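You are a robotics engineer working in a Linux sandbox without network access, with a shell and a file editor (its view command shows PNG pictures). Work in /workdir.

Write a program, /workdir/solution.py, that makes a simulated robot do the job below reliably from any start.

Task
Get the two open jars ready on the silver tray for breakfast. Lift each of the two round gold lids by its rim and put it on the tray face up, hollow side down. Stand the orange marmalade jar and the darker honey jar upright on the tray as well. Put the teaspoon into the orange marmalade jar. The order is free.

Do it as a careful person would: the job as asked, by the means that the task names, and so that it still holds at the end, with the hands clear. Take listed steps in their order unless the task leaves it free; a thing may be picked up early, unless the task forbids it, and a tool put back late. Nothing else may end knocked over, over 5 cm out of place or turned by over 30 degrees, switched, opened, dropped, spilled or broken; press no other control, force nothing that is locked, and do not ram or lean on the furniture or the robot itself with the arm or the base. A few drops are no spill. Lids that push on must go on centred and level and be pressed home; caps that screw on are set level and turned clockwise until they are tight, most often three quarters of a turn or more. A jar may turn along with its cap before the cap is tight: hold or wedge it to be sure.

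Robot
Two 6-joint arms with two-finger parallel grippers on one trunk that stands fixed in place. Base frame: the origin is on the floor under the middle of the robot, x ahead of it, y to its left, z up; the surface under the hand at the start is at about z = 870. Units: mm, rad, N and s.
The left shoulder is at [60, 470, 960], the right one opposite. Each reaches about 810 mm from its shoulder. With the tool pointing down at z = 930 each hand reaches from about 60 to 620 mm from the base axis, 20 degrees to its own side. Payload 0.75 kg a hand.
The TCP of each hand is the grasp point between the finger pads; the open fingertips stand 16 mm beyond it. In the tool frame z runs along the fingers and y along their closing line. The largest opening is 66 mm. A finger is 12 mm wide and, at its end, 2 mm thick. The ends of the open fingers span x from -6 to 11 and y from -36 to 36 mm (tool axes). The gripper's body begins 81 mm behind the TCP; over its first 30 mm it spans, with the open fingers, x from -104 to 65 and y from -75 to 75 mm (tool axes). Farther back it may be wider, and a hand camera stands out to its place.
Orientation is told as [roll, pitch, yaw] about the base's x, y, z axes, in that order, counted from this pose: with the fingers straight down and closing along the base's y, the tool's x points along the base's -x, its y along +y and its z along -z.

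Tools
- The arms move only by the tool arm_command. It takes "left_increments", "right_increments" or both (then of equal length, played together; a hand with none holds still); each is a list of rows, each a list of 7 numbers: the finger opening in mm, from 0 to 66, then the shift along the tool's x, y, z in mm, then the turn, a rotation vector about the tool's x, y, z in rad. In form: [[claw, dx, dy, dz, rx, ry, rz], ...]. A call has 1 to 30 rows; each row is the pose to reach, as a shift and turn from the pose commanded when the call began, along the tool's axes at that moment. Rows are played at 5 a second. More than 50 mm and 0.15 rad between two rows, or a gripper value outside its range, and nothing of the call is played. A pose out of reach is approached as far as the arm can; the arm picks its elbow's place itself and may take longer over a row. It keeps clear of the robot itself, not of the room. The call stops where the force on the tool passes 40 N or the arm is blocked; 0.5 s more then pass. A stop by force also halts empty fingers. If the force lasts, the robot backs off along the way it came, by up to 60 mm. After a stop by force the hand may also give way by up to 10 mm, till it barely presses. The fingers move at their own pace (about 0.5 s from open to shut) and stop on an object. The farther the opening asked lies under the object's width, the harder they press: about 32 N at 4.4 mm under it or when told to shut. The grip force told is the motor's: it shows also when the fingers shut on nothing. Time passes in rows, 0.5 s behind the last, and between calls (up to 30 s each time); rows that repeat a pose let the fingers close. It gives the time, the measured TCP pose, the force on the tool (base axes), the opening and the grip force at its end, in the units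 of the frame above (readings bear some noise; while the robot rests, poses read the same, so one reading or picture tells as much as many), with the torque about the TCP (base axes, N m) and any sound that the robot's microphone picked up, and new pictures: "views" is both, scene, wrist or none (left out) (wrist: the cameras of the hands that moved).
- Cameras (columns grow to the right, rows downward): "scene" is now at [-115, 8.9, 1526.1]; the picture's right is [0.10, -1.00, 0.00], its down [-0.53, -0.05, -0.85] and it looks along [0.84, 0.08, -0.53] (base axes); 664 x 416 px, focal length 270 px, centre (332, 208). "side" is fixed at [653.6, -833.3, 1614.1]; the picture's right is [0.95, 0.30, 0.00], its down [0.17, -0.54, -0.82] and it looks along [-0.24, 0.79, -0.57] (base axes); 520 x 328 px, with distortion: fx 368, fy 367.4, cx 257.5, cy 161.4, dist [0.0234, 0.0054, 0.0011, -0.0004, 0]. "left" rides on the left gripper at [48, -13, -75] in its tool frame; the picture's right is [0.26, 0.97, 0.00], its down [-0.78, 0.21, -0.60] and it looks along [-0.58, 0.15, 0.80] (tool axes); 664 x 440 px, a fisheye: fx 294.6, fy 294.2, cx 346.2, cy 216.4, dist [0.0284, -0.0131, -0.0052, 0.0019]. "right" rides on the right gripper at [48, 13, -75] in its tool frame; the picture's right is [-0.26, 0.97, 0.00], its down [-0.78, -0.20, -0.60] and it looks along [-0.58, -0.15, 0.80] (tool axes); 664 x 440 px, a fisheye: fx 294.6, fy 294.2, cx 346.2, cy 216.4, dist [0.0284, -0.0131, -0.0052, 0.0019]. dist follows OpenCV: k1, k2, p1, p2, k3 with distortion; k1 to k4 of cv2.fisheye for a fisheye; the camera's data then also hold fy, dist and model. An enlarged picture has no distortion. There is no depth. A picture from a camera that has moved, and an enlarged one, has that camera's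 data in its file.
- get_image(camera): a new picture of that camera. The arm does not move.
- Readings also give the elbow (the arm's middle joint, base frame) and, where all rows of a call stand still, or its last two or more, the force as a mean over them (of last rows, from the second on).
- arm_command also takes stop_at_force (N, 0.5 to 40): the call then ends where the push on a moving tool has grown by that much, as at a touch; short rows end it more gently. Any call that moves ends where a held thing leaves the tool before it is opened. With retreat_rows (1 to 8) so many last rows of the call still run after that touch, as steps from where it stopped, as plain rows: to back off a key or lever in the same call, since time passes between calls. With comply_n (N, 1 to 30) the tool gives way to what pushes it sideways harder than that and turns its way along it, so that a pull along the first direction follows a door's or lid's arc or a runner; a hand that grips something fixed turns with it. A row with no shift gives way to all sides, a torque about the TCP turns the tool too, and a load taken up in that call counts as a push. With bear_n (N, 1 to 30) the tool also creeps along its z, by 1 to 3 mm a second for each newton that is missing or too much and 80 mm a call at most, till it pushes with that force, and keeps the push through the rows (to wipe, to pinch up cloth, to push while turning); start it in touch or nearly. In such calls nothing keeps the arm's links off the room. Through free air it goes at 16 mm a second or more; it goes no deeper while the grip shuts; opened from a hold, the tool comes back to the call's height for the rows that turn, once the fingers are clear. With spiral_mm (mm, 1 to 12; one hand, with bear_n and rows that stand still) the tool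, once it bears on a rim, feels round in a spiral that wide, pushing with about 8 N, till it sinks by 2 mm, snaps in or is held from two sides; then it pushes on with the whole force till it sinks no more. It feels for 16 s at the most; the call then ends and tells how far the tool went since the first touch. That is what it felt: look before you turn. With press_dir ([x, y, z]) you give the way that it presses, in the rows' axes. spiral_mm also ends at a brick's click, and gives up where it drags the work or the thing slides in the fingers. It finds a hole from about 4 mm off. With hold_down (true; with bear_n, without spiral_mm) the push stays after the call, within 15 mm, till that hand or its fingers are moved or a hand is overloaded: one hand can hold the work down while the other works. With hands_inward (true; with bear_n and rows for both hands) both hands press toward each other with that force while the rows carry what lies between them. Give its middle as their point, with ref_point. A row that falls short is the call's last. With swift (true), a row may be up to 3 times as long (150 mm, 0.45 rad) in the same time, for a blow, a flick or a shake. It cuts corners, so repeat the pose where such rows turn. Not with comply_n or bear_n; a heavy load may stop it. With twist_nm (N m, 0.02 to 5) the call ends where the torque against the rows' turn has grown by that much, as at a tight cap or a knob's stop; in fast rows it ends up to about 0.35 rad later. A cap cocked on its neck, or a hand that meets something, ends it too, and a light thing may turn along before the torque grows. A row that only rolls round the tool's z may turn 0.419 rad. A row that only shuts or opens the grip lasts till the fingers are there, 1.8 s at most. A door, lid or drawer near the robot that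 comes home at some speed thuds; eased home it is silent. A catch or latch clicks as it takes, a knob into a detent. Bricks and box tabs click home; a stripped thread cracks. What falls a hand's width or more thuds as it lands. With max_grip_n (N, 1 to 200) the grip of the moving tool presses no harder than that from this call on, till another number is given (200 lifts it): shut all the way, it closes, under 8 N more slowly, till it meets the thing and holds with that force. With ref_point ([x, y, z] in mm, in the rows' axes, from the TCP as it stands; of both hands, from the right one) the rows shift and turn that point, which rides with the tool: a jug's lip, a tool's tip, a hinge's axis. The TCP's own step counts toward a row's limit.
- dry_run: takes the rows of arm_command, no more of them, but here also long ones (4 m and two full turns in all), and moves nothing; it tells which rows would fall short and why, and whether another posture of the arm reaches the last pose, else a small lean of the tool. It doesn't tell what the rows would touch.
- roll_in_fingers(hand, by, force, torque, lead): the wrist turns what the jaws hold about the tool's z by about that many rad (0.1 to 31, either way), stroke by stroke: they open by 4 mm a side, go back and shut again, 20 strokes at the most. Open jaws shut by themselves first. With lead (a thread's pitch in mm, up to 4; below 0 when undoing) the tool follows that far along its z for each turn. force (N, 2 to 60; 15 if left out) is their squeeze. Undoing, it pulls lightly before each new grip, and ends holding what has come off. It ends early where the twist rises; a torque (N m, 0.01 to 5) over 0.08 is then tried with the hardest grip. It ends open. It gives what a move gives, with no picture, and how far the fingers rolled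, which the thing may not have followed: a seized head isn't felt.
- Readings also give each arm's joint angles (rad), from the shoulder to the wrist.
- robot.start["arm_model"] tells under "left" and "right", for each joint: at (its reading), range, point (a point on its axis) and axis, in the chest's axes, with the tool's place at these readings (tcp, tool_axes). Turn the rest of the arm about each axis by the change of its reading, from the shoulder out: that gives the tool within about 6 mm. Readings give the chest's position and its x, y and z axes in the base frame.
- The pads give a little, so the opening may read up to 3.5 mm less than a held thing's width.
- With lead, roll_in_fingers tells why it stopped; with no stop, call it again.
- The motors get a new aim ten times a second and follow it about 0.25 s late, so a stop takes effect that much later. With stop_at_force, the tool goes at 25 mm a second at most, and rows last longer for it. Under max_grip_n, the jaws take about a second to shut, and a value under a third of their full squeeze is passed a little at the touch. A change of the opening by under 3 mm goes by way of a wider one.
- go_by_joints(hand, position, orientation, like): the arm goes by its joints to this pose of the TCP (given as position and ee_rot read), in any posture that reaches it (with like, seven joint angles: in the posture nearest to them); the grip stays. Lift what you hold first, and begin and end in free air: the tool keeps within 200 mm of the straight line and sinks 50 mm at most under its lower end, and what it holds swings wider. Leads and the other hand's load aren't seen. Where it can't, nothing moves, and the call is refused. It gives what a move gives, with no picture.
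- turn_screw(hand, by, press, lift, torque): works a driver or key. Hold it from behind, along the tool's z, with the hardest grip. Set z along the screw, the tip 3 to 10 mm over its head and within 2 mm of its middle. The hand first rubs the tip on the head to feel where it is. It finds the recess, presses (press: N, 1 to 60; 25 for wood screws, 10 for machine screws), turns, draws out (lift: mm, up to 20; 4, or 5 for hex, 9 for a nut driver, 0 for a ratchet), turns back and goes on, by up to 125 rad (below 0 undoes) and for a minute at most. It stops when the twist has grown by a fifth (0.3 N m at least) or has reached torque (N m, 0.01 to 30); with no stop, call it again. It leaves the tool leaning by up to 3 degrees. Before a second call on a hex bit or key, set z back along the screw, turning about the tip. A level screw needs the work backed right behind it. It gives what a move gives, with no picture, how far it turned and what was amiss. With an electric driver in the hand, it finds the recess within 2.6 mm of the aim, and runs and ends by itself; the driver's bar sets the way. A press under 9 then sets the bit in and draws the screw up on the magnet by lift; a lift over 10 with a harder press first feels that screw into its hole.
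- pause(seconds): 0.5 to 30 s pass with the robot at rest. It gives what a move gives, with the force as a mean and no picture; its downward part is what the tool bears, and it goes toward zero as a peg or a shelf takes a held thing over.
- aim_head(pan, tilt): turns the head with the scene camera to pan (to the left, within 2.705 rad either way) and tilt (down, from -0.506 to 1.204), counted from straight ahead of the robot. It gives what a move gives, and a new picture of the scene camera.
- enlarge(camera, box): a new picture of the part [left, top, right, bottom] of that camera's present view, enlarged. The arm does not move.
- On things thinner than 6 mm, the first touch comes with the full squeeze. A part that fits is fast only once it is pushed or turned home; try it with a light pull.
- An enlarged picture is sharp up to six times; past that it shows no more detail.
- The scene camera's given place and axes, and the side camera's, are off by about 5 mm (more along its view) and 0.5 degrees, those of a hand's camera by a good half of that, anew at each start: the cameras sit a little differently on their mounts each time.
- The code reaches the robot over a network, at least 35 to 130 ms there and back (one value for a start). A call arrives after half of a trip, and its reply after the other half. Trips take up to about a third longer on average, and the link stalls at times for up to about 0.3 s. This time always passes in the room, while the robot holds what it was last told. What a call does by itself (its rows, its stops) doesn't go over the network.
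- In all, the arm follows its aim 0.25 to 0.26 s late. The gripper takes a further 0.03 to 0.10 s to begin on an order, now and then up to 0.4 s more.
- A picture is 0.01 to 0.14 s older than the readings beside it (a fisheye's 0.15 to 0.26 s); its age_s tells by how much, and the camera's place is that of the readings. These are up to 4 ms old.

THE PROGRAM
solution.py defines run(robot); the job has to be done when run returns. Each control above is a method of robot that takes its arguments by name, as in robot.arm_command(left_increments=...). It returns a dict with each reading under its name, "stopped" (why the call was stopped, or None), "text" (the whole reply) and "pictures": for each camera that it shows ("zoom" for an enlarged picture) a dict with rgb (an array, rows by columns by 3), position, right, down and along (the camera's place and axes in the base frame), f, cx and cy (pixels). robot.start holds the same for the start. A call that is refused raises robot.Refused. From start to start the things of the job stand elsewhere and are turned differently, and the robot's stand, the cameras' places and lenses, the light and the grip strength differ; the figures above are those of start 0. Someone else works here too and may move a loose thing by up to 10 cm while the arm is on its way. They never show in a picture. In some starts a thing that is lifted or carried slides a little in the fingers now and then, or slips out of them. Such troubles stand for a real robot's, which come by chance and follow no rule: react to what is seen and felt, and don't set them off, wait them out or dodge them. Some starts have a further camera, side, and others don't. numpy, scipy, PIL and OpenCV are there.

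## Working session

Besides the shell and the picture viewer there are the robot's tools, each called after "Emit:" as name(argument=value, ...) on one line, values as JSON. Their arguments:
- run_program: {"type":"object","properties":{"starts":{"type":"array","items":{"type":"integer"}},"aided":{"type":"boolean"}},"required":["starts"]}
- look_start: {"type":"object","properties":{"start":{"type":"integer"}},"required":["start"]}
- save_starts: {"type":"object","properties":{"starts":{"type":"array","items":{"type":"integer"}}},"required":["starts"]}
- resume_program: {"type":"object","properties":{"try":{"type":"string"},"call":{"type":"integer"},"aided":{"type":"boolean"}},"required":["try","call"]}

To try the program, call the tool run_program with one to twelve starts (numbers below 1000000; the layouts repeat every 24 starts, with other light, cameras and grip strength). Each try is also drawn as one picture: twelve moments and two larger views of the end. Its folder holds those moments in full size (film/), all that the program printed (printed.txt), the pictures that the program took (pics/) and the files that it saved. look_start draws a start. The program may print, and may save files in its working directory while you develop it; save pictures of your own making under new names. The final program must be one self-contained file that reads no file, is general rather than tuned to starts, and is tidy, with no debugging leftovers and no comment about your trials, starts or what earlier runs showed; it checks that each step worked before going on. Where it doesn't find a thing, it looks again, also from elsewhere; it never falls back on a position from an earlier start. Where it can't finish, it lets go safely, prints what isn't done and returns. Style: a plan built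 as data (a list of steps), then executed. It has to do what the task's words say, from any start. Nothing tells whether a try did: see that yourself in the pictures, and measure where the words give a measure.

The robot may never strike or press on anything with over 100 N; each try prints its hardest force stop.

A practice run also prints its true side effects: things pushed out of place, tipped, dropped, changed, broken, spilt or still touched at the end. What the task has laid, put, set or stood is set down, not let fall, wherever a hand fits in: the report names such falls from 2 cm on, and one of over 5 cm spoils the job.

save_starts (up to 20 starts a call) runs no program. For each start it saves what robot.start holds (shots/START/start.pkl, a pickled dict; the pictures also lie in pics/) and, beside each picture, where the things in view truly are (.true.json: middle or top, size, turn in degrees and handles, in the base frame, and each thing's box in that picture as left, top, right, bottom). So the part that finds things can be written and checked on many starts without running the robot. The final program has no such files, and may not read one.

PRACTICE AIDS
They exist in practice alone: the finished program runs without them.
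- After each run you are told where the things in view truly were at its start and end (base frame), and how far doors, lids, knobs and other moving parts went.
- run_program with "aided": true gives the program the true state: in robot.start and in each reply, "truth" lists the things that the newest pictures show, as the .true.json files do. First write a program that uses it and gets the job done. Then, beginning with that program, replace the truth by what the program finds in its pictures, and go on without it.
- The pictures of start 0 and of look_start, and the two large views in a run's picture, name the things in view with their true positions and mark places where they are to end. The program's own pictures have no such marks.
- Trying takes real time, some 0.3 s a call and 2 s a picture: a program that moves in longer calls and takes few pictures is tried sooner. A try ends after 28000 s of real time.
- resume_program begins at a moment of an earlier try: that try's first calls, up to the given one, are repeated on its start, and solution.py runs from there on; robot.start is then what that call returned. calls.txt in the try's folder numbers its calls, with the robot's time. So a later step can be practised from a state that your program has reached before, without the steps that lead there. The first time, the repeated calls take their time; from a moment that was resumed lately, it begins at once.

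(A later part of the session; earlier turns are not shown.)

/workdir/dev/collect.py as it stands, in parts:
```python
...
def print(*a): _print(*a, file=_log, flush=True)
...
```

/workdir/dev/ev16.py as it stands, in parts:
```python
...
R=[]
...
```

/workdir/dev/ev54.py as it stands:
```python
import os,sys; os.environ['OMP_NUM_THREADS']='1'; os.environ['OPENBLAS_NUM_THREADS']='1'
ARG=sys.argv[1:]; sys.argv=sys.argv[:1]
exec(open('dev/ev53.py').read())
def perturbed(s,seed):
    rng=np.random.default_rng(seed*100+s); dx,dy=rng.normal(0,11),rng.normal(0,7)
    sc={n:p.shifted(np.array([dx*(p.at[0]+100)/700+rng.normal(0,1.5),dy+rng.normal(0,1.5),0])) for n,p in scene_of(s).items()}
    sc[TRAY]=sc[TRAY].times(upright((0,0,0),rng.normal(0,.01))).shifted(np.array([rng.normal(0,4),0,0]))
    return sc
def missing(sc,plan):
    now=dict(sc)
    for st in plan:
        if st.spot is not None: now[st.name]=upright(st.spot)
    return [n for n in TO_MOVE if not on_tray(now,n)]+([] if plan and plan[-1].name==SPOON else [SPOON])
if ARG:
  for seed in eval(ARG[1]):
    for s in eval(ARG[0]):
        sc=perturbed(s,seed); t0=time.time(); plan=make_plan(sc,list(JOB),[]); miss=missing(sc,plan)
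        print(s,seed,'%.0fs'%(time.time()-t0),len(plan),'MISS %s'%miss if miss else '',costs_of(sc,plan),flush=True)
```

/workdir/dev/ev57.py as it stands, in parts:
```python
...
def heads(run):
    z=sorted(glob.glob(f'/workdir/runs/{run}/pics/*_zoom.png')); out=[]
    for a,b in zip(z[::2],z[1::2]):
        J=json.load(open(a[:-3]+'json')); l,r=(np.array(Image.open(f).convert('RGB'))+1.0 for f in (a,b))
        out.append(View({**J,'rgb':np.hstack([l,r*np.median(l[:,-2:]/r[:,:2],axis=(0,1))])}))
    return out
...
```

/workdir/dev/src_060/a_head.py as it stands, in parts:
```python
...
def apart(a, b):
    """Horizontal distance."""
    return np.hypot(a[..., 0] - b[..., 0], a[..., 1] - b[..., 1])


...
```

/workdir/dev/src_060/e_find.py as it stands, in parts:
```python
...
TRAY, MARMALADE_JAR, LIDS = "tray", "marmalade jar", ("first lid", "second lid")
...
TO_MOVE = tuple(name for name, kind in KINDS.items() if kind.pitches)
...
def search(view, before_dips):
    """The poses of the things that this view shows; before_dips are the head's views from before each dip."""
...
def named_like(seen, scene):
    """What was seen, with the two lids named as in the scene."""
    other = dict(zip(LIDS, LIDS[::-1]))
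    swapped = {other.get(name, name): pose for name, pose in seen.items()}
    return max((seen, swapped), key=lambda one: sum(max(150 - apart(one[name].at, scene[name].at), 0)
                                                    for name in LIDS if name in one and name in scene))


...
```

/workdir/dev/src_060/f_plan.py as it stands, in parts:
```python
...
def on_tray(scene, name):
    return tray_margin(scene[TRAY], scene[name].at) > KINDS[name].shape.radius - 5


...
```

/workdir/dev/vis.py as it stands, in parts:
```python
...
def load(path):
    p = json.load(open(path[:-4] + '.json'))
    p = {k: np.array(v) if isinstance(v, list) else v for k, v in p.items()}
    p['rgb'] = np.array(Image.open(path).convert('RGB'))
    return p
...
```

```bash
cd /workdir && python - <<'EOF'
import glob,re
n=0
for f in sorted(glob.glob('runs/0[2-5]*/log.txt')):
    L=open(f).read().split('\n'); step=None; last=''
    for i,l in enumerate(L):
        if ' STEP ' in l:
            step=l; n+= 'teaspoon' in l; marks=[]
        if step and 'teaspoon' in step:
            if 'spoon gripped' in l: marks.append('grip'+re.search(r'w [\d.]+',l)[0][1:])
            if 'spoon lifted' in l: marks.append('lifted')
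            if '  pair' in l: marks.append('pair')
            if re.search(r'\s dip err',l): marks.append('dip')
            if 'left the tool' in l and 'STOPPED' in l: marks.append('LEFT'+str(re.findall(r'row \d+',l)))
            if 'TROUBLE' in l and marks:
                sc=[x for x in L[:i] if ' scene ' in x][-1]; nx=[x for x in L[i:] if ' scene ' in x][:1]
                g=lambda s:(re.findall(r'tea \[[^\]]*\]',s) or ['none'])
                print(f.split('/')[1],marks,l[17:70],g(sc),'->',g(nx[0]) if nx else '', '|', open(f.replace('log.txt','printed.txt')).read().strip()[-25:])
print(n,'spoon steps')
EOF
grep -n "TRAY_HALF\|TRAY_HEIGHT\|TIP\b" src/d_shapes.py
```

```text
021_start4 ['grip 0.0', 'lifted']  the teaspoon is not in the left hand ['tea [340.  93.]'] -> ['tea [341.  90.]'] | 
033_start21 ['grip 7.1', "LEFT['row 6']"]  the left arm was stopped: stopped in row 6 (left han ['tea [412.  68.]'] -> ['tea [382.  42.]'] | poon is in the marmalade.
038_start52 ['grip 7.4', 'lifted', 'pair', 'dip', 'dip', 'dip']  the marmalade jar is not under the teaspoon ['tea [350.  94.]'] -> ['none'] | one: teaspoon (not found)
038_start56 ['grip 7.3', 'lifted', 'pair', 'dip', 'dip', 'dip']  the marmalade jar is not under the teaspoon ['tea [356. 152.]'] -> ['none'] | one: teaspoon (not found)
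039_start69 ['grip 1.6', 'lifted']  the teaspoon is not in the left hand ['tea [322.  -4.]'] -> ['tea [296. -20.]'] | poon is in the marmalade.
039_start69 ['grip 1.7', 'lifted']  the teaspoon is not in the left hand ['tea [296. -20.]'] -> ['tea [310. -10.]'] | poon is in the marmalade.
039_start69 ['grip 1.2', 'lifted']  the teaspoon is not in the left hand ['tea [310. -12.]'] -> ['tea [333.  -8.]'] | poon is in the marmalade.
039_start69 ['grip 1.4', 'lifted']  the teaspoon is not in the left hand ['tea [333.  -8.]'] -> ['tea [320. -20.]'] | poon is in the marmalade.
040_start69 ['grip 0.1', 'lifted']  the teaspoon is not in the left hand ['tea [322.  -4.]'] -> ['tea [323.  -2.]'] | poon is in the marmalade.
045_start76 ['grip 8.0', 'lifted', "LEFT['row 11']"]  the left arm was stopped: stopped in row 11 (left ha ['tea [344.  88.]'] -> ['tea [388. 106.]'] | Not done: teaspoon
045_start77 ['grip 8.0', 'lifted', "LEFT['row 11']"]  the right arm was stopped: stopped in row 11 (right  ['tea [332. -42.]'] -> ['none'] | one: teaspoon (not found)
046_start76 ['grip 7.6', 'lifted', "LEFT['row 11']"]  the left arm was stopped: stopped in row 11 (left ha ['tea [343.  88.]'] -> ['none'] | one: teaspoon (not found)
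051_start100 ['grip 8.1', "LEFT['row 7']"]  the left arm was stopped: stopped in row 7 (left han ['tea [350.  95.]'] -> ['tea [353.  99.]'] | poon is in the marmalade.
051_start111 ['grip 7.9', 'lifted', "LEFT['row 26']"]  the left arm was stopped: stopped in row 26 (left ha ['tea [372. 270.]'] -> ['tea [709. 292.]'] | one: teaspoon (not found)
052_start115 ['grip 8.2', 'lifted']  the teaspoon is not in the left hand ['tea [310.  38.]'] -> ['tea [310.  40.]'] | poon is in the marmalade.
052_start116 ['grip 8.0', 'lifted']  the teaspoon is not in the left hand ['tea [356. 374.]'] -> ['tea [352. 372.]'] | poon is in the marmalade.
052_start119 ['grip 8.5', 'lifted', 'pair', 'dip']  the marmalade jar is not under the teaspoon ['tea [340. 118.]'] -> ['tea [341. 114.]'] | Not done: teaspoon
053_start119 ['grip 3.4', 'lifted', 'dip', 'dip']  the marmalade jar is not under the teaspoon ['tea [339. 117.]'] -> ['tea [408. 144.]'] | poon is in the marmalade.
053_start125 ['grip 8.2', 'lifted', 'pair', 'dip', 'dip', 'dip']  the right arm was stopped: stopped in row 6 (right h ['tea [332.  30.]'] -> ['tea [506. -77.]'] | poon is in the marmalade.
054_start134 ['grip 8.2', 'lifted', "LEFT['row 8']"]  the left arm was stopped: stopped in row 8 (left han ['tea [320. 112.]'] -> ['tea [320. 120.]'] | poon is in the marmalade.
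054_start136 ['grip 7.2', 'lifted', 'dip', 'dip', 'dip']  the teaspoon does not go into the jar ['tea [424. 242.]'] -> ['tea [438. 235.]'] | ne: honey jar (not found)
054_start138 ['grip 8.2', 'lifted', "LEFT['row 12']"]  the left arm was stopped: stopped in row 12 (left ha ['tea [332. 238.]'] -> ['tea [305. 230.]'] | poon is in the marmalade.
055_start149 ['grip 7.9', 'lifted', "LEFT['row 11']"]  the right arm was stopped: stopped in row 11 (right  ['tea [353. -92.]'] -> ['tea [448. -32.]'] | Not done: teaspoon
056_start146 ['grip 0.2', 'lifted']  the teaspoon is not in the right hand ['tea [315.  82.]'] -> ['tea [315.  84.]'] | poon is in the marmalade.
056_start149 ['grip 8.1', 'lifted', 'pair', 'dip', 'dip', 'dip']  the right arm was stopped: stopped in row 11 (right  ['tea [327. -38.]'] -> ['tea [549.  -6.]'] | poon is in the marmalade.
057_start154 ['grip 8.6', 'lifted', 'pair', "LEFT['row 20']"]  the left arm was stopped: stopped in row 20 (left ha ['tea [314. 140.]'] -> ['tea [314. 138.]'] | poon is in the marmalade.
057_start156 ['grip 8.1', 'lifted']  the teaspoon is not in the right hand ['tea [ 285. -192.]'] -> ['tea [ 286. -197.]'] | poon is in the marmalade.
057_start161 ['grip 7.9', 'lifted']  the teaspoon is not in the right hand ['tea [332. -13.]'] -> ['tea [330. -13.]'] | poon is in the marmalade.
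057_start162 ['grip 7.5', "LEFT['row 6']"]  the left arm was stopped: stopped in row 6 (left han ['tea [342. 240.]'] -> ['tea [375. 265.]'] | poon is in the marmalade.
057_start162 ['grip 7.9', 'lifted', 'pair', "LEFT['row 18']"]  the left arm was stopped: stopped in row 18 (left ha ['tea [375. 265.]'] -> ['tea [370. 248.]'] | poon is in the marmalade.
057_start163 ['grip 8.2', 'lifted', "LEFT['row 10']"]  the left arm was stopped: stopped in row 10 (left ha ['tea [350.  78.]'] -> ['tea [353.  92.]'] | poon is in the marmalade.
057_start163 ['grip 7.5', 'lifted', "LEFT['row 14']"]  the left arm was stopped: stopped in row 14 (left ha ['tea [353.  92.]'] -> ['tea [406.  16.]'] | poon is in the marmalade.
243 spoon steps
55:    rims = [along(np.c_[corners * (TRAY_HALF - inset), np.full(5, 3)], 20.0) for inset in (0, 12, 38, -24)]
60:TRAY_HALF, TRAY_HEIGHT, TRAY_WALL, TRAY_FLOOR = np.array([195.0, 135.0]), 18.0, 17.0, 4.0
62:NECK, BOWL, TIP = np.array([(20.0, 0, 9), (43, 0, 9), (70, 0, 11)])
```

```bash
cd /workdir && python - <<'EOF'
from PIL import Image
import glob
rs=['045_start76','045_start77','046_start76','055_start149']
m=Image.new('RGB',(1280,800))
for k,r in enumerate(rs):
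    im=Image.open('runs/%s/film.png'%r).convert('RGB'); m.paste(im.crop((0,600,640,1000)),(640*(k%2),400*(k//2)))
m.save('dev/m.png')
EOF
```

```text
(no output)
```

View /workdir/dev/m.png

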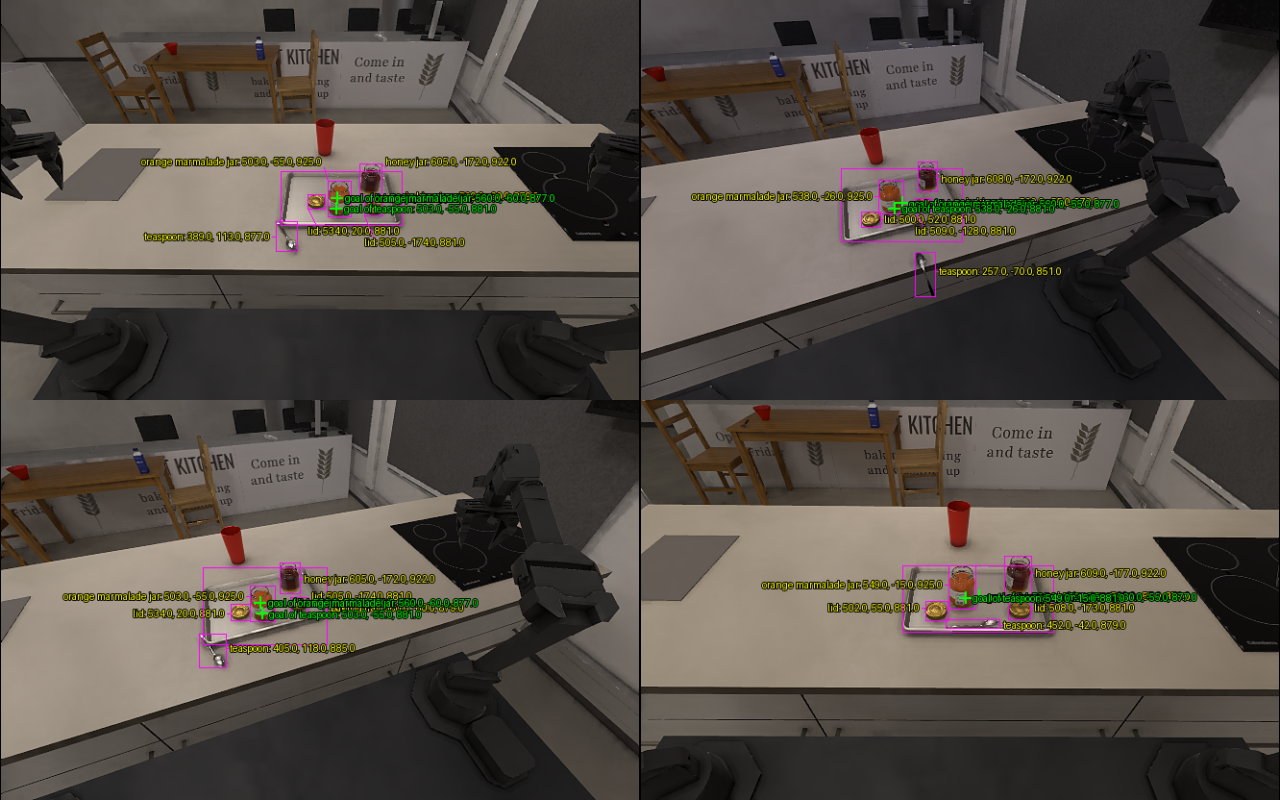

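```bash
cd /workdir && cmp solution.py runs/060_start199/solution.py && echo "solution.py is the file that ran" && python - <<'EOF'
from PIL import Image, ImageDraw
import glob, json, numpy as np
m=Image.new('RGB',(4*400,3*300))
for k,s in enumerate(range(189,201)):
    r='runs/060_start%d'%s
    z=sorted(glob.glob(r+'/pics/*_zoom.png'))
    calls=open(r+'/calls.txt').read()
    print(s,'surveys',calls.count('aim_head'))
    i=-6 if s==199 else -2
    a,b=(Image.open(f).convert('RGB') for f in z[i:][:2])
    im=Image.new('RGB',(a.width*2,a.height)); im.paste(a,(0,0)); im.paste(b,(a.width,0))
    J=json.load(open(z[i][:-3]+'json'))
    tray={189:(595,50),190:(560,101),191:(586,-125),192:(560,96),193:(560,14),194:(596,-141),195:(560,-299),196:(560,-60),197:(560,-55),198:(584,-129),199:(560,-48),200:(560,193)}[s]
    d=np.array([*tray,920])-J['position']; u=J['cx']+J['f']*(d@J['right'])/(d@J['along']); v=J['cy']+J['f']*(d@J['down'])/(d@J['along'])
    c=im.crop((int(u-140),int(v-105),int(u+140),int(v+105))).resize((400,300),Image.LANCZOS)
    ImageDraw.Draw(c).text((5,5),str(s),fill=(255,255,0)); m.paste(c,(400*(k%4),300*(k//4)))
m.save('dev/m.png')
EOF
```

```text
solution.py is the file that ran
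189 surveys 6
190 surveys 7
191 surveys 7
192 surveys 6
193 surveys 7
194 surveys 8
195 surveys 7
196 surveys 8
197 surveys 6
198 surveys 7
199 surveys 8
200 surveys 10
```

View /workdir/dev/m.png

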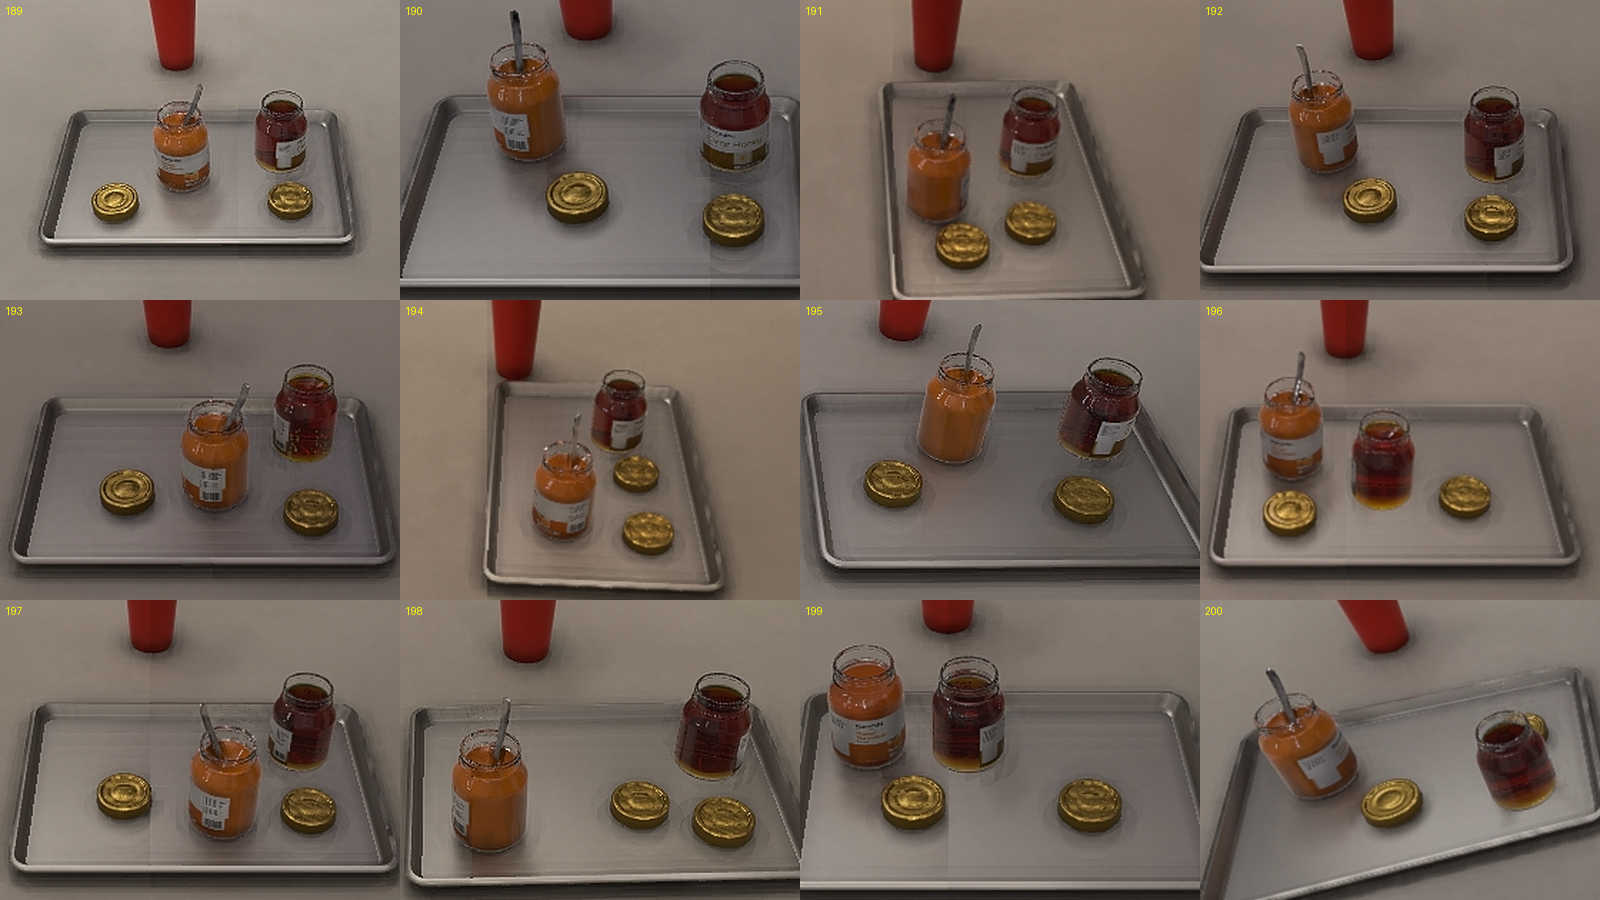

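```bash
cd /workdir && cat > dev/ev61.py <<'EOF'
import sys; B=sys.argv[1:]; sys.argv=sys.argv[:1]
exec(open('dev/ev57.py').read())
for s in B:
    r='060_start'+s; V=heads(r); prev=None
    calls=[l.split() for l in open('runs/%s/calls.txt'%r)]
    idx=[i for i,c in enumerate(calls) if c[-1]=='aim_head']
    print('==',r)
    for k,v in enumerate(V):
        sc=search(v,[])
        if prev: sc=named_like(sc,prev)
        seg=''.join({'arm_command':'a','get_image':'I','go_by_joints':'J'}.get(c[-1],'') for c in calls[idx[k-1]:idx[k]]) if k else ''
        ch=[] if not prev else ['%s %s->%s%s'%(n,prev[n].at[:2].round(),sc[n].at[:2].round(),' TRAY' if n in TO_MOVE and TRAY in sc and on_tray(sc,n) else '') if n in sc else n+' gone' for n in prev if n not in sc or apart(sc[n].at,prev[n].at)>7]
        print(k,calls[idx[k]][1],seg,ch,flush=True); prev={**(prev or {}),**sc}
EOF
(python dev/ev61.py 190 191 193 194 > dev/o1.txt 2>&1 & python dev/ev61.py 195 196 198 200 > dev/o2.txt 2>&1; wait); cat dev/o1.txt dev/o2.txt
```

```text
== 060_start190
0 9.7  []
1 77.0 aaIaIaIaaaaaaaaaaaaaaaaaaJ ['second lid [469. 351.]->[543. 126.] TRAY']
2 139.6 aIaIaIaJaaIaIaIaaaaaaaaaaaaaaaaaaJ ['first lid [ 467. -160.]->[512. -22.] TRAY']
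3 196.2 aaIaIaIaIaaaaaaaaaaaaaaaaaaJ ['honey jar [ 686. -216.]->[612. -25.] TRAY']
4 250.0 aaIaIaIaIaaaaaaaaaaaaaaaaaJ ['marmalade jar [706. 408.]->[634. 182.] TRAY', 'tray [566.  90.]->[558.  90.]']
5 294.5 aaIaIaaIaaaIaIaaaJ ['teaspoon [356.  35.]->[343. -36.]']
6 383.4 aaIaIaaIaaaIaIaaaaaaaaaaaaaaIaIaaaaaaaJ ['teaspoon gone']
== 060_start191
0 11.9  []
1 87.4 aaIaIaIaaaaaaaaaaaaaaaaaaaJ ['honey jar [ 662. -481.]->[ 624. -165.] TRAY']
2 133.1 aaIaIaIaaaaaaaaaaaaaaaaaaJ ['first lid [ 466. -366.]->[ 510. -156.] TRAY']
3 181.6 aaIaIaIaaaaaaaaaaaaaaaaaaJ ['second lid [471. 153.]->[474. -75.] TRAY']
4 236.2 aaIaIaIaIaIaaaaaaaaaaaaaaaaaJ ['marmalade jar [707. 174.]->[550. -50.] TRAY']
5 300.5 aaIaIaaIaaIaIaaaaaaaaaaaaaaaaaJ ['teaspoon [340. 117.]->[484. 174.]']
6 377.6 aaIaIaaIaaIaIaaaaaaaaaaaaIaIaaaaaaaJ ['teaspoon gone']
== 060_start193
0 12.4  []
1 68.3 aaIaIaIaaaaaaaaaaaaaaaaJ ['second lid [476. 271.]->[542.  94.] TRAY']
2 120.6 aaIaIaIaaaaaaaaaaaaaaaaaaJ ['marmalade jar [713. 299.]->[552.  -1.] TRAY']
3 167.0 aaIaIaIaIaaaaaaaaaaaaaaaaaaJ ['first lid [ 475. -248.]->[ 511. -103.] TRAY']
4 201.9 aaIaIaIaaaaaaaaaaJ ['honey jar [ 622. -357.]->[ 637. -351.]']
5 254.3 aaIaIaIaIaaaaaaaaaaaaaaaaaJ ['honey jar [ 637. -351.]->[ 624. -103.] TRAY']
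6 334.9 aaIaIaaIaaaIaIaaaaaaaaaaaaaIaIaaaaaaaJ ['teaspoon gone']
== 060_start194
0 12.4  []
1 92.7 aaIaIaIaIaIaaaaaaaaaaaaaaaaaaaJ ['honey jar [ 671. -471.]->[ 684. -175.] TRAY']
2 121.1 aaIaIaIaaaaJ []
3 197.2 aaIaIaIaIaIaaaaaaaaaaaaaaaaaaaaJ ['marmalade jar [727. 236.]->[523. -88.] TRAY']
4 248.7 aaIaIaIaaaaaaaaaaaaaaaaaaaJ ['second lid [476. 169.]->[361.  -7.]']
5 301.1 aaIaIaIaIaaaaaaaaaaaaaaaaaaJ ['second lid [361.  -7.]->[ 497. -190.] TRAY']
6 352.7 aaIaIaIaIaaaaaaaaaaaaaaaaaaJ ['first lid [ 476. -350.]->[ 605. -191.] TRAY']
7 439.2 aaIaIaaIaaaIaIaaaaaaaaaaaIaIaaaaaaaJ ['teaspoon gone']
== 060_start195
0 9.0  []
1 85.1 aaIaIaIaaaaaaaaaaaaaaaaaaJ ['second lid [476. -42.]->[ 558. -194.] TRAY']
2 130.9 aaIaIaIaaaaaaaaaaaaaaaaaaJ ['first lid [ 482. -564.]->[ 534. -388.] TRAY']
3 191.0 aaIaIaIaIaIaaaaaaaaaaaaaaaaaaaaJ ['honey jar [ 754. -565.]->[ 632. -425.] TRAY']
4 249.2 aaIaIaIaIaaaaaaaaaaaaaaaaaaaaJ ['marmalade jar [631.  74.]->[ 366. -154.]']
5 298.9 aaIaIaIaIaaaaaaaaaaaaaaaaJ ['marmalade jar [ 366. -154.]->[ 630. -268.] TRAY']
6 379.9 aaIaIaaIaaaIaIaaaaaaaaaaaIaIaaaaaaaJ ['teaspoon gone']
== 060_start196
0 12.9  []
1 76.2 aaIaIaIaaaaaaaaaaaaaaaaaaJ ['first lid [ 467. -309.]->[ 531. -133.] TRAY']
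2 112.3 aaIaIaIaaaaaaaaaaJ ['honey jar [ 634. -445.]->[ 646. -446.]']
3 166.3 aaIaIaIaIaIaaaaaaaaaaaJ ['honey jar [ 646. -446.]->[ 669. -324.]']
4 233.7 aaIaIaIaIaIaaaaaaaaaaaaaaaaaaJ ['honey jar [ 669. -324.]->[544. -39.] TRAY']
5 283.9 aaIaIaIaIaaaaaaaaaaaaaaaaaaJ ['second lid [466. 213.]->[505.  64.] TRAY']
6 341.7 aaIaIaIaIaIaaaaaaaaaaaaaaaaaaaJ ['marmalade jar [572. 268.]->[598.  65.] TRAY']
7 421.3 aaIaIaaIaaIaIaaaaaaaaaaaaaIaIaaaaaaaJ ['teaspoon gone']
== 060_start198
0 12.5  []
1 80.3 aaIaIaIaaaaaaaaaaaaaaaaaaJ ['first lid [ 464. -376.]->[ 552. -168.] TRAY']
2 128.4 aaIaIaIaaaaaaaaaaaaaaaaaJ ['honey jar [ 550. -463.]->[ 625. -248.] TRAY']
3 181.3 aaIaIaIaaaaaaaaaaaaaaaaaaaaJ ['second lid [461. 138.]->[372. -80.]']
4 235.4 aaIaIaIaaaaaaaaaaaaaaaaaaaJ ['marmalade jar [602. 239.]->[526. -17.] TRAY']
5 283.9 aaIaIaIaaaaaaaaaaaaaaaaaaJ ['second lid [372. -80.]->[ 528. -247.] TRAY']
6 364.4 aaIaIaaIaaIaIaaaaaaaaaaaaIaIaaaaaaaJ ['teaspoon gone']
== 060_start200
0 9.1  []
1 79.3 aaIaIaIaaaaaaaaaaaaaaaaaaJ ['first lid [472. 448.]->[527. 217.] TRAY']
2 139.0 aaIaIaIaIaaaaaaaaaaaaaaaaaaaaJ ['marmalade jar [734. 448.]->[601. 291.] TRAY']
3 188.6 aaIaIaIaaaaaaaaaaaaaaaaaaJ ['second lid [463. -68.]->[589.  76.] TRAY']
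4 255.6 aIaIaIaJaaIaIaIaIaaaaaaaaaaaaaaaaaaJ ['honey jar [ 551. -150.]->[503.  80.] TRAY', 'second lid gone']
5 259.9  ['second lid gone']
6 263.7  ['cup [837. 230.]->[895. 247.]', 'marmalade jar [596. 290.]->[605. 292.] TRAY', 'honey jar [499.  80.]->[506.  80.] TRAY', 'first lid [523. 216.]->[531. 218.] TRAY', 'second lid gone']
7 384.0 aIaIaIaJaIaIaIaJaaIaIaaIaaIaIaaaaaaaaaaaaaIaIaaaaaaaJ ['cup [895. 247.]->[845. 231.]', 'second lid gone', 'teaspoon gone']
8 389.5  ['cup [845. 231.]->[837. 229.]', 'second lid gone', 'teaspoon gone']
9 393.9  ['cup [837. 229.]->[896. 247.]', 'marmalade jar [596. 289.]->[605. 291.] TRAY', 'honey jar [500.  80.]->[508.  80.] TRAY', 'first lid [523. 217.]->[531. 218.] TRAY', 'second lid gone', 'teaspoon gone']
```

```bash
cd /workdir && python - <<'EOF'
from PIL import Image
import glob
for s,k,back in ((193,4,5),(196,2,5),(196,3,5),(191,5,4)):
    calls=[l.split() for l in open('runs/060_start%d/calls.txt'%s)]
    idx=[i for i,c in enumerate(calls) if c[-1]=='aim_head']
    print(s,k,calls[idx[k]-2-back])
r='runs/060_start200/pics/'
z=sorted(glob.glob(r+'*_zoom.png')); R=sorted(glob.glob(r+'*_right.png'))
print(R[-4:])
m=Image.new('RGB',(1328,880))
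for k,f in enumerate([z[6],*R[-3:]]): m.paste(Image.open(f).convert('RGB').resize((664,440)),(664*(k%2),440*(k//2)))
m.save('dev/m.png')
EOF
```

```text
193 4 ['106', '187.7', 's', 'arm_command']
196 2 ['48', '98.6', 's', 'arm_command']
196 3 ['74', '151.1', 's', 'arm_command']
191 5 ['153', '283.9', 's', 'arm_command']
['runs/060_start200/pics/183_right.png', 'runs/060_start200/pics/247_right.png', 'runs/060_start200/pics/249_right.png', 'runs/060_start200/pics/251_right.png']
```

View /workdir/dev/m.png

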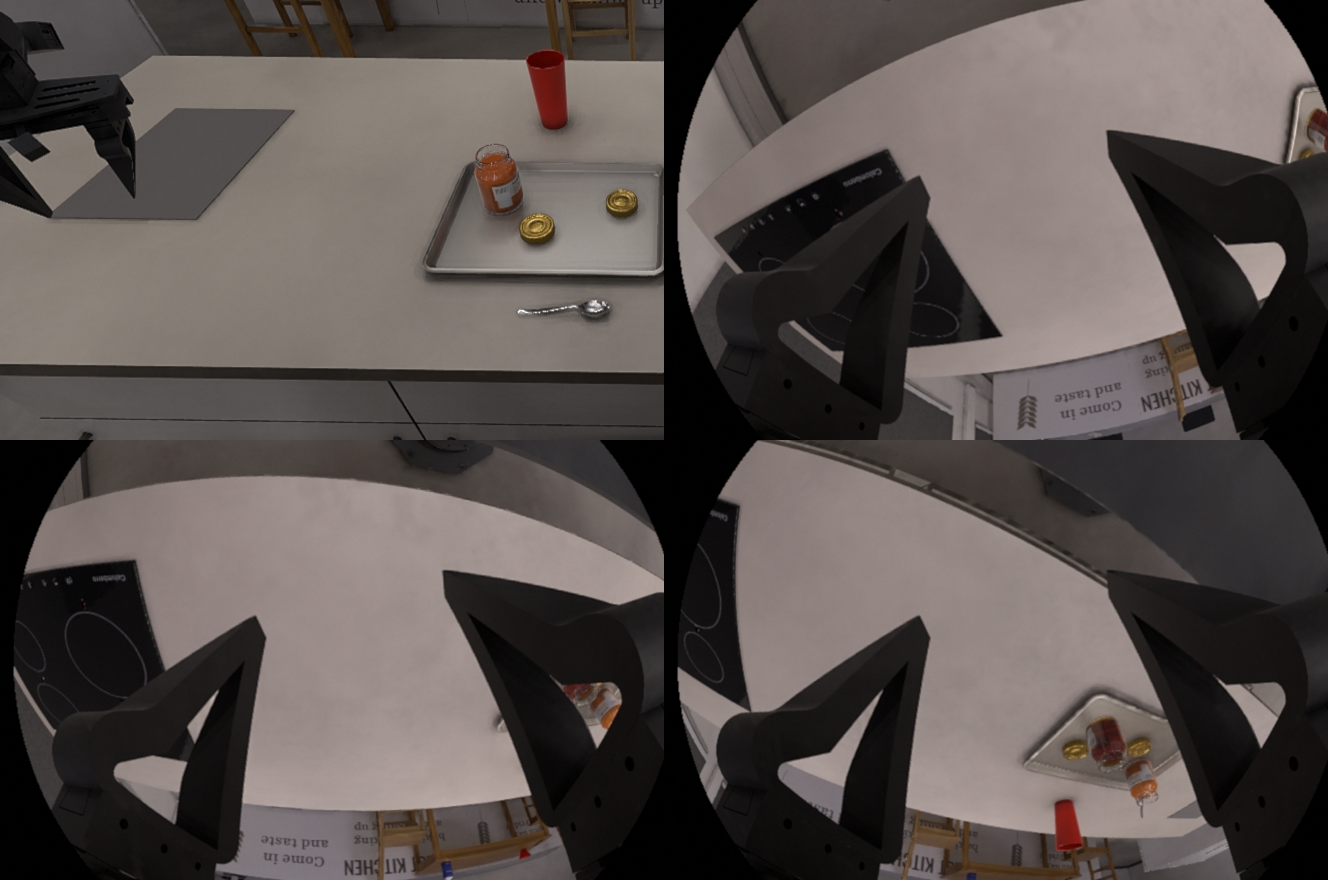

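```bash
cd /workdir && cat > solution.py <<'EOF'
def run(robot):
    s = robot.start
    print("stopped:", s["stopped"], "| widths", s["left_gripper_width"], s["right_gripper_width"],
          [l for l in s["text"].split("\n") if "heard" in l])
EOF
```

```text
(no output)
```

Emit:
resume_program(try="060_start196", call=48)

```text
start 196: the program ran to its end; ended at 99 s after 0 calls; force stops 0; side effects: none; picture: runs/063_start196/film.png
truly, at the start (base frame, mm): lid middle [470.0, 200.0, 877.0], turned 180.0 degrees; baking tray middle [560.0, -60.0, 879.0], turned -90.0 degrees; lid middle [470.0, -320.0, 877.0], turned 180.0 degrees; honey jar middle [639.0, -460.0, 918.0], turned 69.0 degrees; orange marmalade jar middle [579.0, 256.0, 921.0], turned -62.0 degrees; teaspoon middle [340.0, 93.0, 877.0], turned -159.0 degrees
truly, at the end (base frame, mm): lid middle [470.0, 200.0, 877.0], turned 180.0 degrees; baking tray middle [560.0, -60.0, 879.0], turned -90.0 degrees; lid middle [530.0, -145.0, 881.0], turned -166.0 degrees; honey jar middle [651.0, -461.0, 918.0], turned 75.0 degrees; orange marmalade jar middle [579.0, 256.0, 921.0], turned -62.0 degrees; teaspoon middle [340.0, 93.0, 877.0], turned -159.0 degrees
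truly, parts that move: hob power key slides from 0 (shut) to 2 (open) mm: -0 at the start, -0 to -0 on the way, -0 at the end; island upper wide drawer slides from 0 (shut) to 430 (open) mm: 0 at the start, 0 to 0 on the way, 0 at the end
stopped: stopped in row 7 (right hand): the held thing left the tool; the commanded pose is now the measured one | widths 66.0 0.0 []
```

Emit:
resume_program(try="060_start196", call=74)

```text
start 196: the program ran to its end; ended at 153 s after 0 calls; force stops 0; side effects: honey is still touched; picture: runs/064_start196/film.png
truly, at the start (base frame, mm): lid middle [470.0, 200.0, 877.0], turned 180.0 degrees; baking tray middle [560.0, -60.0, 879.0], turned -90.0 degrees; lid middle [470.0, -320.0, 877.0], turned 180.0 degrees; honey jar middle [639.0, -460.0, 918.0], turned 69.0 degrees; orange marmalade jar middle [579.0, 256.0, 921.0], turned -62.0 degrees; teaspoon middle [340.0, 93.0, 877.0], turned -159.0 degrees
truly, at the end (base frame, mm): lid middle [470.0, 200.0, 877.0], turned 180.0 degrees; baking tray middle [560.0, -60.0, 879.0], turned -90.0 degrees; lid middle [530.0, -145.0, 881.0], turned -166.0 degrees; honey jar middle [616.0, -130.0, 953.0], turned 106.0 degrees; orange marmalade jar middle [579.0, 256.0, 921.0], turned -62.0 degrees; teaspoon middle [340.0, 93.0, 877.0], turned -159.0 degrees; red cup middle [850.0, -10.0, 940.0], turned 180.0 degrees; island upper wide drawer middle [565.0, -100.0, 599.0], slid to 0.0 (shut 0.0, open 430.0)
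truly, parts that move: island upper wide drawer slides from 0 (shut) to 430 (open) mm: 0 at the start, 0 to 0 on the way, 0 at the end
stopped: None | widths 66.0 51.4 []
```

Emit:
resume_program(try="060_start193", call=106)

```text
start 193: the program ran to its end; ended at 188 s after 0 calls; force stops 0; side effects: honey jar was let fall 3 cm into its place; picture: runs/065_start193/film.png
truly, at the start (base frame, mm): lid middle [470.0, 274.0, 877.0], turned 180.0 degrees; baking tray middle [560.0, 14.0, 879.0], turned -90.0 degrees; lid middle [470.0, -246.0, 877.0], turned 180.0 degrees; honey jar middle [619.0, -357.0, 918.0], turned 115.0 degrees; orange marmalade jar middle [709.0, 302.0, 921.0], turned -144.0 degrees; teaspoon middle [325.0, 20.0, 877.0], turned -55.0 degrees
truly, at the end (base frame, mm): lid middle [532.0, 96.0, 881.0], turned 166.0 degrees; baking tray middle [560.0, 14.0, 879.0], turned -90.0 degrees; lid middle [501.0, -101.0, 881.0], turned -165.0 degrees; honey jar middle [635.0, -351.0, 918.0], turned 118.0 degrees; orange marmalade jar middle [543.0, 0.0, 925.0], turned -179.0 degrees; teaspoon middle [325.0, 20.0, 877.0], turned -55.0 degrees
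truly, parts that move: hob power key slides from 0 (shut) to 2 (open) mm: -0 at the start, -0 to -0 on the way, -0 at the end; hob minus key slides from 0 (shut) to 2 (open) mm: -0 at the start, -0 to -0 on the way, -0 at the end; hob plus key slides from 0 (shut) to 2 (open) mm: -0 at the start, -0 to -0 on the way, -0 at the end; hob one zone key slides from 0 (shut) to 2 (open) mm: -0 at the start, -0 to -0 on the way, -0 at the end; island upper wide drawer slides from 0 (shut) to 430 (open) mm: 0 at the start, 0 to 0 on the way, 0 at the end
stopped: None | widths 65.9 0.0 []
```

Emit:
resume_program(try="060_start191", call=153)

```text
start 191: the program ran to its end; ended at 284 s after 0 calls; force stops 0; side effects: none; picture: runs/066_start191/film.png
truly, at the start (base frame, mm): lid middle [470.0, 149.0, 877.0], turned 180.0 degrees; baking tray middle [586.0, -125.0, 879.0], turned 3.0 degrees; lid middle [470.0, -371.0, 877.0], turned 180.0 degrees; honey jar middle [667.0, -487.0, 918.0], turned -66.0 degrees; orange marmalade jar middle [706.0, 170.0, 921.0], turned 79.0 degrees; teaspoon middle [338.0, 113.0, 877.0], turned -152.0 degrees
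truly, at the end (base frame, mm): lid middle [471.0, -78.0, 881.0], turned 158.0 degrees; baking tray middle [586.0, -125.0, 879.0], turned 3.0 degrees; lid middle [508.0, -158.0, 881.0], turned -158.0 degrees; honey jar middle [621.0, -167.0, 922.0], turned -39.0 degrees; orange marmalade jar middle [547.0, -53.0, 925.0], turned 56.0 degrees; teaspoon middle [479.0, 168.0, 877.0], turned -158.0 degrees; hob power key middle [399.0, -875.0, 874.0], slid to -0.0 (shut 0.0, open 2.0)
truly, parts that move: hob power key slides from 0 (shut) to 2 (open) mm: -0 at the start, -0 to -0 on the way, -0 at the end; hob minus key slides from 0 (shut) to 2 (open) mm: -0 at the start, -0 to -0 on the way, -0 at the end; island upper wide drawer slides from 0 (shut) to 430 (open) mm: 0 at the start, 0 to 0 on the way, 0 at the end
stopped: None | widths 24.1 66.1 []
```

```bash
cd /workdir && cp dev/final_060.py solution.py && cmp solution.py runs/060_start200/solution.py && echo "restored: identical to the file that ran" && grep -n -i -E "LOG\(|DEBUG|truth|open\(|pickle|trial|start [0-9]" solution.py; awk 'length>120' solution.py | wc -l
```

```text
restored: identical to the file that ran
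0
```

```bash
cd /workdir && cmp solution.py runs/060_start200/solution.py && cmp solution.py dev/final_060.py && echo "solution.py is the file of the last unaided batch" && sed -n 72,81p runs/060_start196/calls.txt && head -16 solution.py
```

```text
solution.py is the file of the last unaided batch
72 144.3 s arm_command
73 146.3 s arm_command
74 151.1 s arm_command
75 153.8 s arm_command
76 156.2 s arm_command
77 158.0 s arm_command
78 159.9 s arm_command
79 164.3 s arm_command
80 165.2 s go_by_joints
81 166.3 s aim_head
"""Breakfast tray: two lids and two open jars go onto the tray, the teaspoon into the marmalade.

The head camera surveys the counter, a plan (a list of steps) is made from what it shows, and
the steps are carried out one by one. Each grasp is steered by the hand's own camera. After
each step the counter is surveyed again, and the plan is made anew if anything is amiss.
Units are mm and rad, in the base frame unless the tool frame is named.
"""
import contextlib
import copy
import itertools
import re
from dataclasses import dataclass, replace

import cv2
import numpy as np
from scipy.spatial.transform import Rotation
```

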